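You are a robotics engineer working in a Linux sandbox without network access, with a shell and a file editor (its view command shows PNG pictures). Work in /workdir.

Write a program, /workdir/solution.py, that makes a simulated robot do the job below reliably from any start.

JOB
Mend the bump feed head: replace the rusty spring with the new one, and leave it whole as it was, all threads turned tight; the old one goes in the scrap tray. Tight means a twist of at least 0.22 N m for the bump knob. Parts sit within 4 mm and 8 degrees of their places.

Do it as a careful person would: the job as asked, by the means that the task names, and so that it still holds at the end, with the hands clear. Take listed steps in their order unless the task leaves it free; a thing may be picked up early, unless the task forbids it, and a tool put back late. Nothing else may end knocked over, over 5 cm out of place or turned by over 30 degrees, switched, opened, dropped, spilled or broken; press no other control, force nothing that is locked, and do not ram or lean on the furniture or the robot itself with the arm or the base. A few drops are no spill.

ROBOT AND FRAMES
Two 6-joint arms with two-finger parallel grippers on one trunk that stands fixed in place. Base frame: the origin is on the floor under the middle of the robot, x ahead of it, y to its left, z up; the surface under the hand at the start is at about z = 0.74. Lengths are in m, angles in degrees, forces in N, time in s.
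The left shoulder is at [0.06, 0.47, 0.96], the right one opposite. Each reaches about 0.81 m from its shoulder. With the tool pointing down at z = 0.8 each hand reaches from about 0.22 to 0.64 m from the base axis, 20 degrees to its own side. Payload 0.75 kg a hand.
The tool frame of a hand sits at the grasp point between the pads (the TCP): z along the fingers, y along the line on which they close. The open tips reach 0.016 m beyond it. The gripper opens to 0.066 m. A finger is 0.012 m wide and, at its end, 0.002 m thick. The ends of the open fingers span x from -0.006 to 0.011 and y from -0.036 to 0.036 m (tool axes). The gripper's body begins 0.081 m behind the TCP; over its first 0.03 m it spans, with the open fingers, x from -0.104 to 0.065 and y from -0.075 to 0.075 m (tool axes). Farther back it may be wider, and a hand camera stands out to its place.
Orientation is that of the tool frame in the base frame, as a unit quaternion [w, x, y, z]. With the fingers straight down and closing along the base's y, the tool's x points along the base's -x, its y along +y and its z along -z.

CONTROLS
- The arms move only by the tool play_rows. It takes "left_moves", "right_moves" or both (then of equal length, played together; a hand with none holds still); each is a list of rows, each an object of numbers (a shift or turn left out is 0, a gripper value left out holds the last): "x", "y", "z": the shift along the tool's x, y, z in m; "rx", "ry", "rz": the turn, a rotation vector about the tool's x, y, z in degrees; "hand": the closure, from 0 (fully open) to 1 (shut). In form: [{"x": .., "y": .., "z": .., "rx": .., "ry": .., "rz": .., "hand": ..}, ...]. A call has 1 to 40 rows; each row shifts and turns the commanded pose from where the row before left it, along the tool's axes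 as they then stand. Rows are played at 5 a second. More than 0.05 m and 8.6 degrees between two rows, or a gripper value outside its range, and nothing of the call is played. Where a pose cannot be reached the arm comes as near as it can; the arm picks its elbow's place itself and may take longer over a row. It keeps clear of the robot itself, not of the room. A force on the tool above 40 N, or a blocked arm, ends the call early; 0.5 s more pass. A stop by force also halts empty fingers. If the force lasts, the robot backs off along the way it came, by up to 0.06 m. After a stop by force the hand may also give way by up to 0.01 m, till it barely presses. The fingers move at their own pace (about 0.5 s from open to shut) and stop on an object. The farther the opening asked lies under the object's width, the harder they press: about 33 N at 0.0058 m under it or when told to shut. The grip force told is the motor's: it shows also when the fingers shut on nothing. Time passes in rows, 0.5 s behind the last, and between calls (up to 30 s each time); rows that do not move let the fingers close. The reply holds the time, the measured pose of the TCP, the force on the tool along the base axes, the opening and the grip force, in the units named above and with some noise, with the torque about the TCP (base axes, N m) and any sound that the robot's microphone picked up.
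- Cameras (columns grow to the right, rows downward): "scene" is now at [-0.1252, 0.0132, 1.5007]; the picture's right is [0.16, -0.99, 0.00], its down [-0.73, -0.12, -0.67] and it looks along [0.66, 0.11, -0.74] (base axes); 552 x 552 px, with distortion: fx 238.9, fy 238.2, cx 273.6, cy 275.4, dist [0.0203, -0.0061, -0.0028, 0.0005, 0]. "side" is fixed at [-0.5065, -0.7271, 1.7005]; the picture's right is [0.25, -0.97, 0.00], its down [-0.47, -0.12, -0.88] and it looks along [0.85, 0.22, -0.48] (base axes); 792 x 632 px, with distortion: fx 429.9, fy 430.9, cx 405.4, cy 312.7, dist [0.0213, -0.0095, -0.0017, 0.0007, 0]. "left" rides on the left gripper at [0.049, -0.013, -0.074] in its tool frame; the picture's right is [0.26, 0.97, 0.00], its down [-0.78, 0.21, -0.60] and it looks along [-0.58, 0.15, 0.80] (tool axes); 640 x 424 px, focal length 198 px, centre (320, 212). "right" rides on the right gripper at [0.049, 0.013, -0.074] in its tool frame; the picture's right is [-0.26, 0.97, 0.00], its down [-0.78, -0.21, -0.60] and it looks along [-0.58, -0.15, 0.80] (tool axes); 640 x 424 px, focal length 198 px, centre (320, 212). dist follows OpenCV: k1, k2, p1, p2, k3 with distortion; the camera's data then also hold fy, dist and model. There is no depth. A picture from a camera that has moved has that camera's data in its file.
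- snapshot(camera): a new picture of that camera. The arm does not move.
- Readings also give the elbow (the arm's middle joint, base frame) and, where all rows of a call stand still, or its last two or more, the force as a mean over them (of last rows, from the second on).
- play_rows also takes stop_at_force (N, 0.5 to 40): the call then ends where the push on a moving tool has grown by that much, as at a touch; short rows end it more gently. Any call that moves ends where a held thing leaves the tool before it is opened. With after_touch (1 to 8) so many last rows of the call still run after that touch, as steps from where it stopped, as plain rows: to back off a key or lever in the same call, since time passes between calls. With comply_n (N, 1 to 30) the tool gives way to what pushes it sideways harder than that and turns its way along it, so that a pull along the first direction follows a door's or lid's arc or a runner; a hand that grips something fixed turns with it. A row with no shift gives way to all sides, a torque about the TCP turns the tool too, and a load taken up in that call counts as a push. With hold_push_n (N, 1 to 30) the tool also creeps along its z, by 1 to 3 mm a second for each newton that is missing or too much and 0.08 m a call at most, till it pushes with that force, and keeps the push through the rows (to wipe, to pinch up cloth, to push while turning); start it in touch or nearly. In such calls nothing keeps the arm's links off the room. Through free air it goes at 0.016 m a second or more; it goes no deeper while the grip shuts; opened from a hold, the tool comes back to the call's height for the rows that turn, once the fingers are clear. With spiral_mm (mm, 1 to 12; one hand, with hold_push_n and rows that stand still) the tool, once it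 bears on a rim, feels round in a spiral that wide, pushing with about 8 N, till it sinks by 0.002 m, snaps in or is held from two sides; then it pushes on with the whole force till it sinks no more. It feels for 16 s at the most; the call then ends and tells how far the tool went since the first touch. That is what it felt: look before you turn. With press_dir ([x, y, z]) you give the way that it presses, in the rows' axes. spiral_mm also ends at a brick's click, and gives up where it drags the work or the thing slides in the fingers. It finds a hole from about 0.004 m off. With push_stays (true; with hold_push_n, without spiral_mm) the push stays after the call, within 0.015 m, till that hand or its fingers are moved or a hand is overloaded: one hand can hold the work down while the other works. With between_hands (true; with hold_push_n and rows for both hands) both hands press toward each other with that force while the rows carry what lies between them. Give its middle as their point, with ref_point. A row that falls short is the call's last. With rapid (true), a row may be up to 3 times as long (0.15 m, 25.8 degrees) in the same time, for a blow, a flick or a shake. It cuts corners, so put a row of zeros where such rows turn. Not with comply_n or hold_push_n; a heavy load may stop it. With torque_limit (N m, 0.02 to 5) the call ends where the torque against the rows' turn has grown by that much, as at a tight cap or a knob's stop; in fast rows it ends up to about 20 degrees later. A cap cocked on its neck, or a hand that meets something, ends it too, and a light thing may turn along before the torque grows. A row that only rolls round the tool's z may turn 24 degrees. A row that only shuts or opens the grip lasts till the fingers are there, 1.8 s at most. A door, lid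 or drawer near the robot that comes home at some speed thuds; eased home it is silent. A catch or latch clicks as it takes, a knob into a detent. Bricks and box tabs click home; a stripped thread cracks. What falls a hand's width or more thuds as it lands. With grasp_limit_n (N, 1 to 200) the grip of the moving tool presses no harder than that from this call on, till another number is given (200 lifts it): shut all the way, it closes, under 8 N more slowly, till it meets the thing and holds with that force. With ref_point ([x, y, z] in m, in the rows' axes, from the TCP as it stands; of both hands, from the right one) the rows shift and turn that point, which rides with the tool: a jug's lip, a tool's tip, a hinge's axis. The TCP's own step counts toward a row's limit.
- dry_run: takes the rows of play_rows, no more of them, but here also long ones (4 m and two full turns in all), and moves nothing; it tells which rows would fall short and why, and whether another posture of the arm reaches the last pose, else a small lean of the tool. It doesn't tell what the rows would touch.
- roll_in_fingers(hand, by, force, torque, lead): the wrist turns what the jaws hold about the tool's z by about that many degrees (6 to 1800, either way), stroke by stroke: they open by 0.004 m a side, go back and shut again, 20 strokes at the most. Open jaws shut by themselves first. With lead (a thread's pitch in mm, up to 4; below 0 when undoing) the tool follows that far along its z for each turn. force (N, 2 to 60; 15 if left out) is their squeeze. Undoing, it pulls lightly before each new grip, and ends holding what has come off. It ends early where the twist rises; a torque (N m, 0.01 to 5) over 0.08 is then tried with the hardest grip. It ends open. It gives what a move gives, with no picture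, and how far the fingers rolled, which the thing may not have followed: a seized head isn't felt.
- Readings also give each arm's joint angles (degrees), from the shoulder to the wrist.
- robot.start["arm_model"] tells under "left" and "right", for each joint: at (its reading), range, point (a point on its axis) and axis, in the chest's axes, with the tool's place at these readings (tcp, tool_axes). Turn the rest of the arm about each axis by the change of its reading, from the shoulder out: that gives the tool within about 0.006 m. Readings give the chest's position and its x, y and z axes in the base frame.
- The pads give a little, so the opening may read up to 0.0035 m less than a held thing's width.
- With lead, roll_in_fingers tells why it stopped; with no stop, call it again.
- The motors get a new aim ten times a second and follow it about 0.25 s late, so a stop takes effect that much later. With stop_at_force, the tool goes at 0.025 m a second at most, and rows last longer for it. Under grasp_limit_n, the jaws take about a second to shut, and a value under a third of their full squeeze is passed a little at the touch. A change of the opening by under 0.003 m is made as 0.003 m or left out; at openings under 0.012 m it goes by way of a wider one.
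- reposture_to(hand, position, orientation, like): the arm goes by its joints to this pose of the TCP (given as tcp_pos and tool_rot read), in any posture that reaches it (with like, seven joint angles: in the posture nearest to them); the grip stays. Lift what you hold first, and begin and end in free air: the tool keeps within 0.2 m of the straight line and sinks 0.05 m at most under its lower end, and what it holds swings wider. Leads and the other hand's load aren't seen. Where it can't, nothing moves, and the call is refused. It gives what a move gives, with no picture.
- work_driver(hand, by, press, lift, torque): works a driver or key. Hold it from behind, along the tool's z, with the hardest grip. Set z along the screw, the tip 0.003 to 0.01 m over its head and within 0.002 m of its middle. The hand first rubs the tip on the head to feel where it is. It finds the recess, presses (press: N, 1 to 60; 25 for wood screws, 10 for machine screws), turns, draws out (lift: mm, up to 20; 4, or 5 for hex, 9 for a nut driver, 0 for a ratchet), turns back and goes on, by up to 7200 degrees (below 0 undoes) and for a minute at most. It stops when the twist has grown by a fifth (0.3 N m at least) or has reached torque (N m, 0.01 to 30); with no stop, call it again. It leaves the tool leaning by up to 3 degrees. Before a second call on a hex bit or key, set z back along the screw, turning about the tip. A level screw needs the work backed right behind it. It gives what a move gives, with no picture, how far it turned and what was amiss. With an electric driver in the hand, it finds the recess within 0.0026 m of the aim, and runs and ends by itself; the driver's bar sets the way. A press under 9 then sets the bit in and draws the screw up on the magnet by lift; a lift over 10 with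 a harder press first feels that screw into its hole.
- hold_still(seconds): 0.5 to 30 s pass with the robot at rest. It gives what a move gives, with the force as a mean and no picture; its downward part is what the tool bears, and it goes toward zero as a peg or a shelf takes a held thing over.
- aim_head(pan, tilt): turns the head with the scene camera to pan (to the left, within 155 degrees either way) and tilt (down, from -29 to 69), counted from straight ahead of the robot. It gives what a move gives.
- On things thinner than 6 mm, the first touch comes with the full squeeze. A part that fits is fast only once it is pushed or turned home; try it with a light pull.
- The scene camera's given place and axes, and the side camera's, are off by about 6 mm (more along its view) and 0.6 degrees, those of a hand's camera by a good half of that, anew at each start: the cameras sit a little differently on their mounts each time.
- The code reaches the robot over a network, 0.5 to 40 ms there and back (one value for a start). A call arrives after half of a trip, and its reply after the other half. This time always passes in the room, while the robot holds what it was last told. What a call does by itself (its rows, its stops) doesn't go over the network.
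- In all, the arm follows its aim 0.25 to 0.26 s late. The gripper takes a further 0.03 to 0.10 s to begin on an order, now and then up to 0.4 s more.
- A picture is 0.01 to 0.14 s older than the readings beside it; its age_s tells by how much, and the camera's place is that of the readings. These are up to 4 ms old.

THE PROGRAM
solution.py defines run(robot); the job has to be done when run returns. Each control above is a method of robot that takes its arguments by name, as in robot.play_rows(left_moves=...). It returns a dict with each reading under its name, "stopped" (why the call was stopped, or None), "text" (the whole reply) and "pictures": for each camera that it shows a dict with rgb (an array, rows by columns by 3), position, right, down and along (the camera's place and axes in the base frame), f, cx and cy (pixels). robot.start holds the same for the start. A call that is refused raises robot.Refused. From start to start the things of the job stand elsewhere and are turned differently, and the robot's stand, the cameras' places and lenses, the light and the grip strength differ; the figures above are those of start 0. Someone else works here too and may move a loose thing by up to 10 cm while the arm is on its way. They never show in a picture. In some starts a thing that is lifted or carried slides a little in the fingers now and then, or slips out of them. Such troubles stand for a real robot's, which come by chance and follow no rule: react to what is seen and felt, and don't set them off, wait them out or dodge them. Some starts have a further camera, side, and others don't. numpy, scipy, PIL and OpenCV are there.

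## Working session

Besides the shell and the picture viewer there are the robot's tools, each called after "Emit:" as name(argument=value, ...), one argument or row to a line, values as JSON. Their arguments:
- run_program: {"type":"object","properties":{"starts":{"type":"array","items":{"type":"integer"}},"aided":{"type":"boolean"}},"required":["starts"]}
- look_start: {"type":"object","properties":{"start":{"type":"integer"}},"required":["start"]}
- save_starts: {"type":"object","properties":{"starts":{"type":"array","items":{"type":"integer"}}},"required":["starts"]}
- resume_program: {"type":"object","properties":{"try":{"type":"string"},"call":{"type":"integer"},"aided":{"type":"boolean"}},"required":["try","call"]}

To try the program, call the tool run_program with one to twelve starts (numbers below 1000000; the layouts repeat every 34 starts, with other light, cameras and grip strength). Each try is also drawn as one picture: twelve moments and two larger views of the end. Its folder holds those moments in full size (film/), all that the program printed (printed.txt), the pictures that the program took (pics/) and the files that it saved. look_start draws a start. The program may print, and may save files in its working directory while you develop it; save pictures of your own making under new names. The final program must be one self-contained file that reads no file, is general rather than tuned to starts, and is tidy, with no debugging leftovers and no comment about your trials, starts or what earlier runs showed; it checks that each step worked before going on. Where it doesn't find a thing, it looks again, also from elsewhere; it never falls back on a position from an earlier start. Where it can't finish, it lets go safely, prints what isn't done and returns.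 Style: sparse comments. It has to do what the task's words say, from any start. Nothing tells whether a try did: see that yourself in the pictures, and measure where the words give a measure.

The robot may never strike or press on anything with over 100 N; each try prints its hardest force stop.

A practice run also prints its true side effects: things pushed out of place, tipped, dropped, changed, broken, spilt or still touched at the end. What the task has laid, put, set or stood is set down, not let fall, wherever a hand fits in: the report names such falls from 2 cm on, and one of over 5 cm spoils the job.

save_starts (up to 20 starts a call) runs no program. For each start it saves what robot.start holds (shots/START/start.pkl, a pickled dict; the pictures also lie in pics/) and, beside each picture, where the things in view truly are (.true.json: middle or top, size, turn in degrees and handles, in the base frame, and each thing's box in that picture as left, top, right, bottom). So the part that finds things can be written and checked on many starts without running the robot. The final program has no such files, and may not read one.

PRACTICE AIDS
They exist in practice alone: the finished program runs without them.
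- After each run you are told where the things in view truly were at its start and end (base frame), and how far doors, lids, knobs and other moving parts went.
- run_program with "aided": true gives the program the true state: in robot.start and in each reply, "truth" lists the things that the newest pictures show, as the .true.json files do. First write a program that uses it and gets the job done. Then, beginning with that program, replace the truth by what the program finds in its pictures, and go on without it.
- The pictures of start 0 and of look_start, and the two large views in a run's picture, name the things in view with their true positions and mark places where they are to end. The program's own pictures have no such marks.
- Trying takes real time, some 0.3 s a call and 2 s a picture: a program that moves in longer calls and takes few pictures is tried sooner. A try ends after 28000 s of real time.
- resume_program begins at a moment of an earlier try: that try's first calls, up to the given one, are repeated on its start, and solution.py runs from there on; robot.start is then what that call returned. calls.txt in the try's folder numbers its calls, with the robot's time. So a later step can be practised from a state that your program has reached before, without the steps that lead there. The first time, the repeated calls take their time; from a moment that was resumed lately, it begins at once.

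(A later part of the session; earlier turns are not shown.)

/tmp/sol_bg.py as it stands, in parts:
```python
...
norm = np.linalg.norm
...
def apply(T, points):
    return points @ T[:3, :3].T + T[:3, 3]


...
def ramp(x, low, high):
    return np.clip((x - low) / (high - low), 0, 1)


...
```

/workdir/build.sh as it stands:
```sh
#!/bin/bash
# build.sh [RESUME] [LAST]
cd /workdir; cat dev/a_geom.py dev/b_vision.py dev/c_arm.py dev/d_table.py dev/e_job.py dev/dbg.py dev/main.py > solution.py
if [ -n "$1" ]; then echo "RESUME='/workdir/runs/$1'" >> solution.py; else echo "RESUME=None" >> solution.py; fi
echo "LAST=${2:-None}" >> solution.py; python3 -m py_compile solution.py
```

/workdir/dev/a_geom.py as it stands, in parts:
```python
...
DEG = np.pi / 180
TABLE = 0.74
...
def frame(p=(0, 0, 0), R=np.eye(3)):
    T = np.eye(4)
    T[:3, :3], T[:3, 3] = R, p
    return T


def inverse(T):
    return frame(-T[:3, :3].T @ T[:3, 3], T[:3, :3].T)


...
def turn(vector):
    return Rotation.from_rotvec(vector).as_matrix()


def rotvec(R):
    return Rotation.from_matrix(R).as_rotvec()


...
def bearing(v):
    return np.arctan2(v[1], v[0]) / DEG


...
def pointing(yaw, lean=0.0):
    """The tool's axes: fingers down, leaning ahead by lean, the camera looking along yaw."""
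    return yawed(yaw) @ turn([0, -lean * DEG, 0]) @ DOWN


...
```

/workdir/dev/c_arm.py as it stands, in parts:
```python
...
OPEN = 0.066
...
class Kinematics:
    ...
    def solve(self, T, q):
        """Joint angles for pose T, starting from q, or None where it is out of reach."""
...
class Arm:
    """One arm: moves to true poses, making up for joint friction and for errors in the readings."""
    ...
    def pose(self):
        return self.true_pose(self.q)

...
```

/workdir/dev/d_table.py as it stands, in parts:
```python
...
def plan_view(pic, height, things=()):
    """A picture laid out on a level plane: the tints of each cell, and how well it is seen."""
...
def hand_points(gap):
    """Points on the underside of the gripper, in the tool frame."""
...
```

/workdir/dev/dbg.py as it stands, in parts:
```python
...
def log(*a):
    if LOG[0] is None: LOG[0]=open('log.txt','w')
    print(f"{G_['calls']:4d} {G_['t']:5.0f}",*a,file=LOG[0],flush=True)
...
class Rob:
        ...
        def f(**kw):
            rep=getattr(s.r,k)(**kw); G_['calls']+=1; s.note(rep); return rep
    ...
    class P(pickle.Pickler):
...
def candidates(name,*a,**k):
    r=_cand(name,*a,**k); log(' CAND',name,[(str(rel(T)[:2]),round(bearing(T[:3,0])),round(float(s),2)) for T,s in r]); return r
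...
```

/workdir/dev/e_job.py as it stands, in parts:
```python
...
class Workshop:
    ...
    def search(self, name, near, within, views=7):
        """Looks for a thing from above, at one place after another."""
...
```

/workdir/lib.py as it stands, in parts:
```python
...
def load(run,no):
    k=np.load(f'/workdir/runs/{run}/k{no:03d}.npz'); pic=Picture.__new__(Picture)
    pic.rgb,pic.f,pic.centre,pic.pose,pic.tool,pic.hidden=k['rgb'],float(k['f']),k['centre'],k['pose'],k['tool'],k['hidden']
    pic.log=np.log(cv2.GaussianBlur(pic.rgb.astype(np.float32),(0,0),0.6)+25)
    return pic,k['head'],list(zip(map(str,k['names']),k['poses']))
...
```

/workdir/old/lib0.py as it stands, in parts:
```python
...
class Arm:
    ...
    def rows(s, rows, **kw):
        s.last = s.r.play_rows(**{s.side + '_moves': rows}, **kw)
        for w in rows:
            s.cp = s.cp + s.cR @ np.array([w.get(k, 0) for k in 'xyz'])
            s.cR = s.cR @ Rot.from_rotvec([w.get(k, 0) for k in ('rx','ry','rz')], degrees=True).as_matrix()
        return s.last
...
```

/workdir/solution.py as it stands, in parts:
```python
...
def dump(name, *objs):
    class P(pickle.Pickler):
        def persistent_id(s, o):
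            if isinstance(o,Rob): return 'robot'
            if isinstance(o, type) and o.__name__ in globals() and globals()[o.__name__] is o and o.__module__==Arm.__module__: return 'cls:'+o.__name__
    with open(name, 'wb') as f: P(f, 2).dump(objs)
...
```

View /workdir/v/m.png

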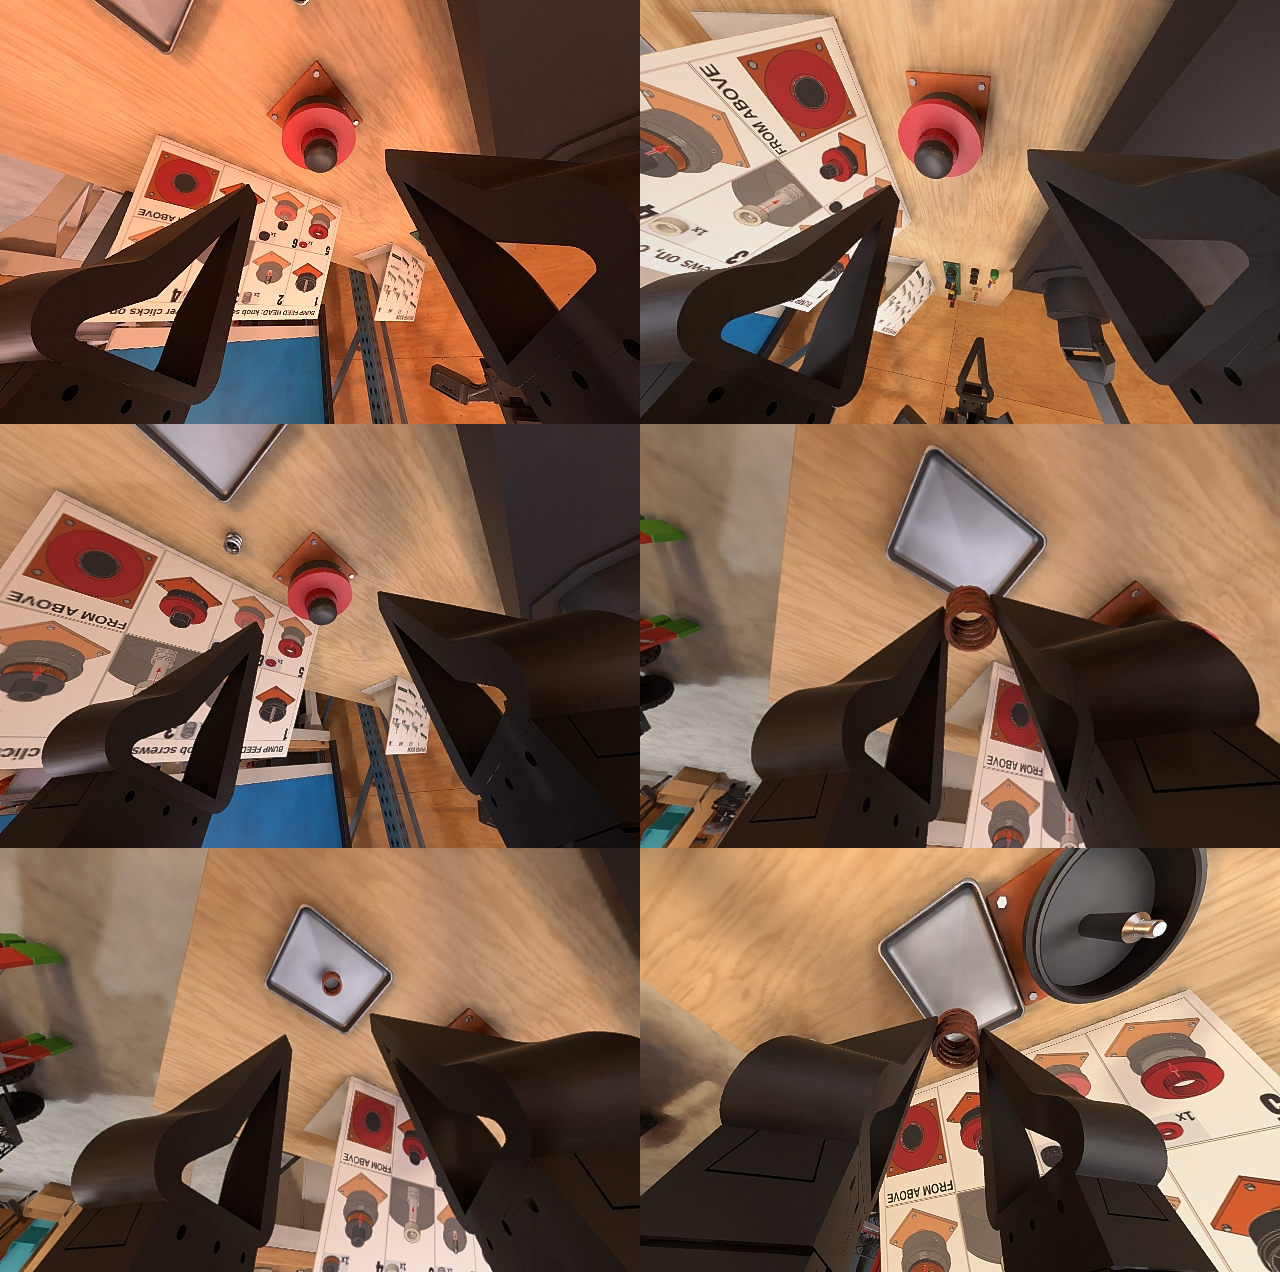

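```bash
cd /workdir && cat > t5.py <<'E'
from lib import *
import pickle
out=[]
def parts(tints, seen, tint, depth):
    def mean(image, mask):
        kernel = mask.astype(np.float32) / mask.sum()
        share = cv2.filter2D(known, -1, kernel, borderType=cv2.BORDER_CONSTANT)
        return cv2.filter2D(known * image.astype(np.float32), -1, kernel), share
    known = ramp(seen, 0, 0.15).astype(np.float32)
    return (*mean(tints[tint], depth > 0), *mean(tints.max(0), (depth < -5) & (depth > -15)))
for d in sorted(glob.glob('runs/02[01]_start*')):
    run=os.path.basename(d); nos=sorted(int(f[-7:-4]) for f in glob.glob(d+'/k???.npz'))
    if run in ('021_start45','021_start46','021_start55'): 
        tr={'021_start45':[28.1,-251.1],'021_start46':[34.4,-251.4],'021_start55':[-70.7,-220.3]}[run]
    else: tr=None
    tray_nos=[int(l.split()[0]) for l in open(d+'/log.txt') if 'CAND tray' in l]
    pic,head,th=load(run,nos[8]); T=dict(th)['tray'][:2,3] if tr is None else head[:2,3]+np.array(tr)*1e-3
    for no in sorted(set(nos[:6]+[n for n in tray_nos if n in nos])):
        pic,head,th=load(run,no); tints,seen=plan_view(pic,18,[t for t in th if t[0]!='tray'])
        c=candidates('tray',tints,seen,head[:3,3],5,0.3)
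        t=[s for P,s in c if norm(P[:2,3]-T)<.02]; f=[(s,P[:2,3]) for P,s in c if norm(P[:2,3]-T)>.07]
        print(run,no,'nadir',round(norm(pic.pose[:2,3]-T)*1e3),'h',round((pic.pose[2,3]-.74)*1e3),'true',np.round(t[:1],2).tolist(),'false',[(round(float(s),2),(p*1e3).round().tolist()) for s,p in f[:1]],flush=True)
E
python3 t5.py > v/tray.txt; awk '{print}' v/tray.txt | cut -c1-150 | sort -k4,4n | awk 'NR%2==0' | head -100
```

```text
021_start50 369 nadir 44 h 226 true [0.93] false [(0.38, [606.0, -386.0])]
020_start42 420 nadir 46 h 221 true [0.95] false []
020_start35 349 nadir 48 h 227 true [0.94] false [(0.51, [466.0, -272.0])]
021_start55 5 nadir 48 h 287 true [] false [(0.77, [108.0, 72.0])]
020_start38 368 nadir 50 h 223 true [0.94] false []
021_start47 375 nadir 50 h 226 true [0.93] false []
021_start53 352 nadir 50 h 234 true [0.95] false [(0.38, [660.0, -290.0])]
021_start56 370 nadir 51 h 228 true [0.95] false [(0.5, [598.0, -72.0])]
021_start48 386 nadir 53 h 226 true [0.97] false [(0.53, [474.0, -378.0])]
020_start39 493 nadir 54 h 231 true [0.93] false [(0.52, [500.0, -230.0])]
020_start20 372 nadir 63 h 275 true [0.95] false [(0.51, [520.0, -516.0])]
020_start37 384 nadir 64 h 275 true [0.96] false [(0.46, [428.0, -382.0])]
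021_start43 410 nadir 65 h 277 true [0.98] false [(0.49, [526.0, -386.0])]
021_start49 394 nadir 66 h 275 true [0.96] false [(0.48, [544.0, -508.0])]
021_start53 363 nadir 67 h 282 true [0.97] false [(0.48, [482.0, -306.0])]
020_start44 364 nadir 68 h 275 true [0.97] false [(0.53, [450.0, -258.0])]
021_start47 387 nadir 69 h 273 true [0.96] false [(0.54, [420.0, -322.0])]
021_start56 382 nadir 70 h 276 true [0.98] false [(0.46, [400.0, -396.0])]
021_start48 398 nadir 72 h 271 true [0.99] false [(0.42, [450.0, -374.0])]
020_start41 147 nadir 74 h 223 true [0.85] false [(0.33, [162.0, -152.0])]
020_start35 5 nadir 89 h 276 true [] false [(0.6, [100.0, 80.0])]
020_start40 5 nadir 106 h 274 true [] false [(0.32, [136.0, 122.0])]
021_start51 5 nadir 109 h 275 true [] false [(0.64, [102.0, 62.0])]
020_start39 5 nadir 112 h 280 true [] false [(0.77, [100.0, 118.0])]
020_start40 362 nadir 115 h 261 true [0.97] false [(0.6, [476.0, -278.0])]
020_start38 379 nadir 118 h 263 true [0.97] false [(0.57, [504.0, -312.0])]
020_start36 5 nadir 120 h 287 true [0.72] false [(0.46, [176.0, 58.0])]
021_start45 5 nadir 121 h 283 true [] false [(0.52, [100.0, 64.0])]
021_start50 3 nadir 125 h 314 true [0.96] false [(0.6, [100.0, 248.0])]
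020_start37 5 nadir 128 h 283 true [] false [(0.41, [110.0, 0.0])]
020_start43 5 nadir 133 h 288 true [] false [(0.36, [120.0, 16.0])]
020_start34 5 nadir 134 h 285 true [] false [(0.76, [102.0, 22.0])]
021_start53 5 nadir 138 h 278 true [] false [(0.83, [100.0, 44.0])]
020_start44 3 nadir 141 h 309 true [] false [(0.49, [110.0, 388.0])]
020_start38 8 nadir 144 h 270 true [] false [(0.61, [156.0, 74.0])]
021_start52 12 nadir 146 h 336 true [0.91] false []
021_start56 5 nadir 148 h 297 true [] false [(0.75, [104.0, -14.0])]
021_start47 3 nadir 151 h 310 true [] false [(0.59, [108.0, 226.0])]
020_start37 3 nadir 153 h 316 true [] false [(0.59, [102.0, 308.0])]
020_start43 3 nadir 154 h 320 true [] false [(0.33, [112.0, 290.0])]
021_start48 3 nadir 155 h 313 true [] false [(0.44, [154.0, 260.0])]
020_start39 3 nadir 162 h 310 true [] false [(0.59, [110.0, 328.0])]
020_start42 5 nadir 163 h 289 true [] false [(0.4, [112.0, 10.0])]
021_start45 3 nadir 164 h 315 true [] false [(0.63, [102.0, 218.0])]
021_start50 14 nadir 165 h 299 true [0.98] false []
020_start36 401 nadir 170 h 258 true [0.87] false [(0.54, [660.0, -350.0])]
021_start51 9 nadir 174 h 282 true [0.99] false []
020_start39 9 nadir 176 h 283 true [0.99] false []
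021_start53 3 nadir 177 h 314 true [0.78] false [(0.64, [102.0, 252.0])]
020_start34 3 nadir 182 h 319 true [0.82] false [(0.62, [102.0, 250.0])]
021_start45 9 nadir 187 h 288 true [0.9] false []
020_start38 6 nadir 194 h 314 true [0.92] false []
021_start52 3 nadir 197 h 301 true [0.95] false []
020_start37 9 nadir 200 h 290 true [0.99] false []
020_start43 9 nadir 206 h 294 true [0.94] false []
021_start53 9 nadir 206 h 286 true [0.85] false []
020_start34 9 nadir 210 h 290 true [0.93] false []
021_start50 18 nadir 210 h 302 true [0.95] false [(0.79, [100.0, 88.0])]
021_start56 9 nadir 219 h 301 true [0.97] false [(0.57, [438.0, -390.0])]
020_start42 9 nadir 232 h 293 true [0.92] false [(0.43, [530.0, -408.0])]
020_start36 18 nadir 247 h 299 true [0.88] false [(0.47, [164.0, 66.0])]
020_start40 14 nadir 254 h 300 true [0.36] false []
020_start36 12 nadir 257 h 332 true [0.43] false []
020_start41 18 nadir 261 h 308 true [0.34] false [(1.13, [100.0, 122.0])]
021_start48 14 nadir 264 h 305 true [0.91] false []
021_start47 14 nadir 266 h 300 true [0.44] false []
021_start51 14 nadir 269 h 299 true [0.72] false [(0.35, [744.0, 342.0])]
020_start34 14 nadir 271 h 303 true [0.73] false []
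021_start53 14 nadir 271 h 307 true [0.75] false []
021_start46 14 nadir 274 h 306 true [0.46] false []
021_start55 18 nadir 278 h 301 true [0.45] false [(0.44, [106.0, 136.0])]
020_start39 12 nadir 292 h 336 true [] false []
020_start20 11 nadir 297 h 284 true [0.95] false []
020_start35 12 nadir 307 h 328 true [] false [(0.37, [622.0, 310.0])]
020_start20 5 nadir 312 h 315 true [0.91] false [(0.52, [150.0, -234.0])]
021_start47 18 nadir 313 h 300 true [0.47] false [(0.97, [108.0, 140.0])]
020_start35 18 nadir 315 h 297 true [0.74] false [(0.39, [490.0, -254.0])]
020_start38 21 nadir 317 h 310 true [0.65] false [(0.42, [640.0, -284.0])]
021_start49 18 nadir 317 h 299 true [0.6] false [(0.38, [612.0, -348.0])]
021_start53 12 nadir 317 h 336 true [] false [(0.52, [640.0, 316.0])]
020_start40 18 nadir 318 h 303 true [0.47] false [(0.42, [576.0, -258.0])]
021_start43 14 nadir 318 h 298 true [0.67] false []
021_start46 18 nadir 319 h 306 true [0.48] false [(1.32, [100.0, 140.0])]
020_start34 12 nadir 321 h 337 true [] false [(0.34, [650.0, 246.0])]
021_start56 18 nadir 321 h 300 true [0.53] false [(0.79, [104.0, 94.0])]
020_start34 18 nadir 324 h 302 true [0.69] false [(0.76, [102.0, 102.0])]
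021_start45 12 nadir 326 h 344 true [] false [(0.35, [108.0, 28.0])]
020_start43 12 nadir 342 h 330 true [] false [(0.48, [618.0, 124.0])]
021_start48 12 nadir 353 h 329 true [] false [(0.51, [640.0, 190.0])]
021_start49 12 nadir 360 h 323 true [] false [(0.42, [748.0, 382.0])]
021_start43 18 nadir 363 h 295 true [0.71] false [(0.65, [114.0, 72.0])]
```

```bash
cd /workdir && cat dev/x_body.py; cat runs/018_start0/printed.txt | head -40 | cut -c1-250; cat ed.py
```

```text
def run(robot):
    out=[]; rng=np.random.default_rng(1)
    for side in ('left','right'):
        A=Arm(robot,side); s=1 if side=='left' else -1
        for y in (-0.1,0,0.1,0.2,0.3,0.4):
            for swing in (-90,0,90):
                for z in (0.03,0.16):
                    if side=='right' and (swing or z>.1): continue
                    def pose(x):
                        p=np.array([x,s*y,TABLE+z]); return frame(p,pointing(bearing(p-A.kin.shoulder)+swing))
                    xs=np.arange(0.32,0.1,-0.01); P=[A.read]+[pose(x) for x in xs]; rows=[]
                    for a,b in zip(P,P[1:]):
                        D=inverse(a)@b; rows.append(dict(zip(('x','y','z','rx','ry','rz'),map(float,np.r_[D[:3,3],rotvec(D[:3,:3])/DEG]))))
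                    r=robot.dry_run(**{side+'_moves':rows}); out.append((side,y,swing,z,r['text']))
    pickle.dump(out,open('body.pkl','wb'))
    # joint data
    data=[]
    for side in ('left','right'):
        A=Arm(robot,side); s=1 if side=='left' else -1
        O=Arm(robot,'right' if side=='left' else 'left') if side=='left' else B
        O.move(frame([0.28,0.85*O.kin.shoulder[1],TABLE+0.27],DOWN)); B=A
        if side=='right':
            A=O0
        O0=O
        for k in range(14):
            while True:
                p=np.array([rng.uniform(.27,.47),s*rng.uniform(-.08,.36),TABLE+rng.uniform(.16,.29)])
                T=frame(p,pointing(bearing(p-A.kin.shoulder)+rng.uniform(-40,40)))
                if A.posture(T) is not None: break
            for d in [np.zeros(3)]+[rng.normal(size=3)*rng.choice([1.5,4,10])*MM for _ in range(4)]+[None]:
                q0=A.q
                try:
                    if d is None: A.drive([A.goal+A.lag])
                    else: T=frame(d)@T; A.move(T,step=.04)
                except Failed as e: print(e)
                data.append(dict(side=side,q0=q0,aim=A.aim,goal=A.goal,q=A.q,F=A.force,T=A.value('ft_torque'),J=A.kin.forward(A.q)[1],p=A.read,elbow=A.value('elbow'),kind='relax' if d is None else 'small' if d.any() else 'big',lag=A.lag.copy(),slack=A.slack.copy()))
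    pickle.dump(data,open('joints.pkl','wb'))
the right arm cannot reach [0.29  0.028 1.01 ]
the right arm cannot reach [0.293 0.026 1.011]
the right arm cannot reach [0.292 0.025 1.012]
def sub(path, *pairs):
    s=open(path).read()
    for p in pairs:
        if len(p)==3:
            a=s[s.index(p[0]):]; a=a[:a.index(p[1])]; assert s.count(p[0])==1,(path,p[0]); b=p[2]
        else: a,b=p
        assert s.count(a)==1,(path,s.count(a),a)
        s=s.replace(a,b)
    open(path,'w').write(s)
```

View /workdir/start0/pics/000_side.png

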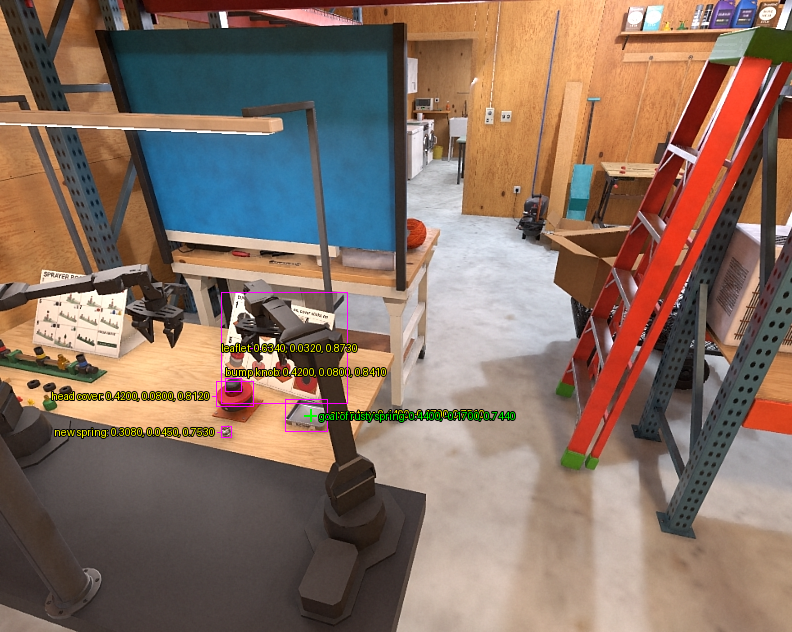

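```bash
cd /workdir && cat > dev/x_body2.py <<'E'

def run(robot):
    out=[]
    A=Arm(robot,'left')
    for y in (0.0,0.15,0.3):
        for yaw in (None,0,-90):
            for lean in (0,-12,-24,-36,-48):
                for z in (0.02,0.045):
                    def pose(x):
                        p=np.array([x,y,TABLE+z]); return frame(p,turn([0,-lean*DEG,0])@pointing(bearing(p-A.kin.shoulder) if yaw is None else yaw))
                    xs=np.arange(0.30,0.1,-0.01); P=[A.read]+[pose(x) for x in xs]; rows=[]
                    for a,b in zip(P,P[1:]):
                        D=inverse(a)@b; rows.append(dict(zip(('x','y','z','rx','ry','rz'),map(float,np.r_[D[:3,3],rotvec(D[:3,:3])/DEG]))))
                    r=robot.dry_run(left_moves=rows); out.append((y,yaw,lean,z,r['text'],[A.kin.solve(T,A.q*(np.arange(6)<5)) for T in P[1:]]))
    import pickle; pickle.dump(out,open('body.pkl','wb'))
E
cat dev/a_geom.py dev/b_vision.py dev/c_arm.py dev/x_body2.py > solution.py; python3 - <<'E'
import pickle
o=pickle.load(open('/workdir/runs/018_start0/body.pkl','rb'))
for x in o[:3]: print(x[:4],x[4][:900]); print()
E
```

```text
('left', -0.1, -90, 0.03) left hand would fall short: row 1, 2, 3, 4, 5, 6, 7, 12, 13, 14, 15, 16, 17, 18, 19, 20, 21, 22 (row 1: joint 2 at its end (1 is at the shoulder); short by 0.037 m and 13.0 degrees; no clear posture reaches the last pose from here)

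('left', -0.1, -90, 0.16) left hand would fall short: row 1, 2, 3, 4, 5, 6, 7, 8, 9, 10, 11, 12, 13, 14, 15, 16, 17, 18, 19, 20, 21, 22 (row 1: the arm would meet the other arm; short by 0.079 m and 39.0 degrees; another posture of the arm reaches the last pose)

('left', -0.1, 0, 0.03) left hand would fall short: row 1, 2, 3, 4, 5, 6, 7, 10, 11, 12, 13, 14, 15, 16, 17, 18, 19, 20, 21, 22 (row 1: joint 2 at its end (1 is at the shoulder); short by 0.04 m and 6.0 degrees; no clear posture reaches the last pose from here)
```

Emit:
run_program(
  starts=[0],
  aided=true,
)

```text
start 0: the program ran to its end; ended at 5 s after 90 calls; force stops 0; side effects: none; picture: runs/022_start0/film.png
truly, at the start (base frame, m): new spring middle [0.308, 0.045, 0.753], turned 14.0 degrees; head cover middle [0.42, 0.08, 0.812], turned -90.0 degrees; bump knob middle [0.42, 0.08, 0.841], turned -90.0 degrees; scrap tray top [0.44, -0.17, 0.744], turned -90.0 degrees; scrap tray middle [0.44, -0.17, 0.751], turned -90.0 degrees; leaflet middle [0.634, 0.032, 0.873], turned -99.0 degrees
truly, at the end (base frame, m): new spring middle [0.308, 0.045, 0.753], turned 14.0 degrees; head cover middle [0.42, 0.08, 0.812], turned -90.0 degrees; bump knob middle [0.42, 0.08, 0.841], turned -90.0 degrees; scrap tray top [0.44, -0.17, 0.744], turned -90.0 degrees; scrap tray middle [0.44, -0.17, 0.751], turned -90.0 degrees; leaflet middle [0.634, 0.032, 0.873], turned -99.0 degrees
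```

```bash
cd /workdir && ./build.sh && python3 - <<'E'
import pickle,re,numpy as np
o=pickle.load(open('/workdir/runs/022_start0/body.pkl','rb'))
for y,yaw,lean,z,t,qs in o:
    m=re.search(r'row ([\d, ]+) \((.*?);',t); rows=[int(i) for i in m[1].split(',')] if m else []
    print(y,yaw,lean,z,''.join('#' if i+1 in rows else '.' for i in range(20)),''.join('x' if q is None else '.' for q in qs), m[2][:60] if m else t[:60])
E
```

```text
0.0 None 0 0.02 .......############# .................... row 8: the arm would meet the robot's body
0.0 None 0 0.045 .......############# .................... row 8: the arm would meet the robot's body
0.0 None -12 0.02 ........############ .................... row 9: the arm would meet the robot's body
0.0 None -12 0.045 ........############ .................... row 9: the arm would meet the robot's body
0.0 None -24 0.02 .........########### .................... row 10: the arm would meet the robot's body
0.0 None -24 0.045 .........########### .................... row 10: the arm would meet the robot's body
0.0 None -36 0.02 .........########### xx.................. row 10: the arm would meet the robot's body
0.0 None -36 0.045 .........########### x................... row 10: the arm would meet the robot's body
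0.0 None -48 0.02 #####.....########## xxxxxxx............. row 1: joint 2 at its end (1 is at the shoulder)
0.0 None -48 0.045 ###.......########## xxxxx............... row 1: joint 2 at its end (1 is at the shoulder)
0.0 0 0 0.02 ...........######### .................... row 12: the arm would meet the robot's body
0.0 0 0 0.045 ...........######### .................... row 12: the arm would meet the robot's body
0.0 0 -12 0.02 ............######## .................... row 13: the arm would meet the robot's body
0.0 0 -12 0.045 ............######## .................... row 13: the arm would meet the robot's body
0.0 0 -24 0.02 ............######## .................... row 13: the arm would meet the robot's body
0.0 0 -24 0.045 ............######## .................... row 13: the arm would meet the robot's body
0.0 0 -36 0.02 ............######## xx.................. row 13: the arm would meet the robot's body
0.0 0 -36 0.045 ............######## x................... row 13: the arm would meet the robot's body
0.0 0 -48 0.02 #####.......######## xxxxxxx............. row 1: joint 2 at its end (1 is at the shoulder)
0.0 0 -48 0.045 ###.........######## xxxxx............... row 1: joint 2 at its end (1 is at the shoulder)
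0.0 -90 0 0.02 .......############# .................... row 8: the arm would meet the robot's body
0.0 -90 0 0.045 .......############# .................... row 8: the arm would meet the robot's body
0.0 -90 -12 0.02 ........############ .................... row 9: the arm would meet the robot's body
0.0 -90 -12 0.045 ........############ .................... row 9: the arm would meet the robot's body
0.0 -90 -24 0.02 ..........########## .................... row 11: the arm would meet the robot's body
0.0 -90 -24 0.045 .........########### .................... row 10: the arm would meet the robot's body
0.0 -90 -36 0.02 ..........########## xx.................. row 11: the arm would meet the robot's body
0.0 -90 -36 0.045 ..........########## x................... row 11: the arm would meet the robot's body
0.0 -90 -48 0.02 #####.....########## xxxxxxx............. row 1: joint 2 at its end (1 is at the shoulder)
0.0 -90 -48 0.045 ###.......########## xxxxx............... row 1: joint 2 at its end (1 is at the shoulder)
0.15 None 0 0.02 .......############# .................... row 8: the arm would meet the robot's body
0.15 None 0 0.045 .......############# .................... row 8: the arm would meet the robot's body
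0.15 None -12 0.02 ........############ .................... row 9: the arm would meet the robot's body
0.15 None -12 0.045 ........############ .................... row 9: the arm would meet the robot's body
0.15 None -24 0.02 .........########### .................... row 10: the arm would meet the robot's body
0.15 None -24 0.045 .........########### .................... row 10: the arm would meet the robot's body
0.15 None -36 0.02 .........########### .................... row 10: the arm would meet the robot's body
0.15 None -36 0.045 .........########### .................... row 10: the arm would meet the robot's body
0.15 None -48 0.02 ..........########## .................... row 11: the arm would meet the robot's body
0.15 None -48 0.045 ..........########## .................... row 11: the arm would meet the robot's body
0.15 0 0 0.02 ........############ .................... row 9: the arm would meet the robot's body
0.15 0 0 0.045 ...........######### .................... row 12: the arm would meet the robot's body
0.15 0 -12 0.02 ............######## .................... row 13: the arm would meet the robot's body
0.15 0 -12 0.045 ............######## .................... row 13: the arm would meet the robot's body
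0.15 0 -24 0.02 ............######## .................... row 13: the arm would meet the robot's body
0.15 0 -24 0.045 ............######## .................... row 13: the arm would meet the robot's body
0.15 0 -36 0.02 ............######## .................... row 13: the arm would meet the robot's body
0.15 0 -36 0.045 ............######## .................... row 13: the arm would meet the robot's body
0.15 0 -48 0.02 ............######## .................... row 13: the arm would meet the robot's body
0.15 0 -48 0.045 ............######## .................... row 13: the arm would meet the robot's body
0.15 -90 0 0.02 .......############# .................... row 8: the arm would meet the robot's body
0.15 -90 0 0.045 .......############# .................... row 8: the arm would meet the robot's body
0.15 -90 -12 0.02 ........############ .................... row 9: the arm would meet the robot's body
0.15 -90 -12 0.045 ........############ .................... row 9: the arm would meet the robot's body
0.15 -90 -24 0.02 ..........########## .................... row 11: the arm would meet the robot's body
0.15 -90 -24 0.045 .........########### .................... row 10: the arm would meet the robot's body
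0.15 -90 -36 0.02 ..........########## .................... row 11: the arm would meet the robot's body
0.15 -90 -36 0.045 ..........########## .................... row 11: the arm would meet the robot's body
0.15 -90 -48 0.02 ..........########## .................... row 11: the arm would meet the robot's body
0.15 -90 -48 0.045 ..........########## .................... row 11: the arm would meet the robot's body
0.3 None 0 0.02 .......############# .................... row 8: the arm would meet the robot's body
0.3 None 0 0.045 .......############# .................... row 8: the arm would meet the robot's body
0.3 None -12 0.02 ........############ .................... row 9: the arm would meet the robot's body
0.3 None -12 0.045 .........########### .................... row 10: the arm would meet the robot's body
0.3 None -24 0.02 ..........########## .................... row 11: the arm would meet the robot's body
0.3 None -24 0.045 ..........########## .................... row 11: the arm would meet the robot's body
0.3 None -36 0.02 ..........########## .................... row 11: the arm would meet the robot's body
0.3 None -36 0.045 ..........########## .................... row 11: the arm would meet the robot's body
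0.3 None -48 0.02 ..........########## .................... row 11: the arm would meet the robot's body
0.3 None -48 0.045 ..........########## .................... row 11: the arm would meet the robot's body
0.3 0 0 0.02 ........############ .................... row 9: the arm would meet the robot's body
0.3 0 0 0.045 ...........######### .................... row 12: the arm would meet the robot's body
0.3 0 -12 0.02 ............######## .................... row 13: the arm would meet the robot's body
0.3 0 -12 0.045 ............######## .................... row 13: the arm would meet the robot's body
0.3 0 -24 0.02 ............######## .................... row 13: the arm would meet the robot's body
0.3 0 -24 0.045 ............######## .................... row 13: the arm would meet the robot's body
0.3 0 -36 0.02 ............######## .................... row 13: the arm would meet the robot's body
0.3 0 -36 0.045 ............######## .................... row 13: the arm would meet the robot's body
0.3 0 -48 0.02 ............######## .................... row 13: the arm would meet the robot's body
0.3 0 -48 0.045 ............######## .................... row 13: the arm would meet the robot's body
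0.3 -90 0 0.02 .......############# .................... row 8: the arm would meet the robot's body
0.3 -90 0 0.045 .......############# .................... row 8: the arm would meet the robot's body
0.3 -90 -12 0.02 ........############ .................... row 9: the arm would meet the robot's body
0.3 -90 -12 0.045 ........############ .................... row 9: the arm would meet the robot's body
0.3 -90 -24 0.02 ..........########## .................... row 11: the arm would meet the robot's body
0.3 -90 -24 0.045 .........########### .................... row 10: the arm would meet the robot's body
0.3 -90 -36 0.02 ..........########## .................... row 11: the arm would meet the robot's body
0.3 -90 -36 0.045 ..........########## .................... row 11: the arm would meet the robot's body
0.3 -90 -48 0.02 ..........########## .................... row 11: the arm would meet the robot's body
0.3 -90 -48 0.045 ..........########## .................... row 11: the arm would meet the robot's body
```

```bash
cd /workdir && cat > t5.py <<'E'
from lib import *
import pickle
o=pickle.load(open('/workdir/runs/022_start0/body.pkl','rb')); sh=np.array([.06,.47,.96]); data=[]
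for y,yaw,lean,z,t,qs in o:
    m=re.search(r'row ([\d, ]+) \((.*?);',t); rows=[int(i) for i in m[1].split(',')]
    for i,x in enumerate(np.arange(0.30,0.1,-0.01)):
        if qs[i] is None or lean<-30: continue
        p=np.array([x,y,TABLE+z]); T=frame(p,turn([0,-lean*DEG,0])@pointing(bearing(p-sh) if yaw is None else yaw))
        data.append((apply(T,hand_points(OPEN)),i+1 in rows))
for z0 in (.05,.06,.07,.08,.085,.09,.1,.11):
    mn=np.array([P[P[:,2]<TABLE+z0,0].min() for P,_ in data]); b=np.array([b for _,b in data])
    print(z0,'blocked up to',mn[b].max().round(3),'free from',mn[~b].min().round(3), 'lost',((mn<mn[b].max())&~b).sum())
E
python3 t5.py
```

```text
0.05 blocked up to 0.198 free from 0.17 lost 112
0.06 blocked up to 0.196 free from 0.17 lost 112
0.07 blocked up to 0.191 free from 0.169 lost 100
0.08 blocked up to 0.189 free from 0.164 lost 94
0.085 blocked up to 0.172 free from 0.13 lost 28
0.09 blocked up to 0.17 free from 0.13 lost 22
0.1 blocked up to 0.17 free from 0.13 lost 37
0.11 blocked up to 0.17 free from 0.13 lost 62
```

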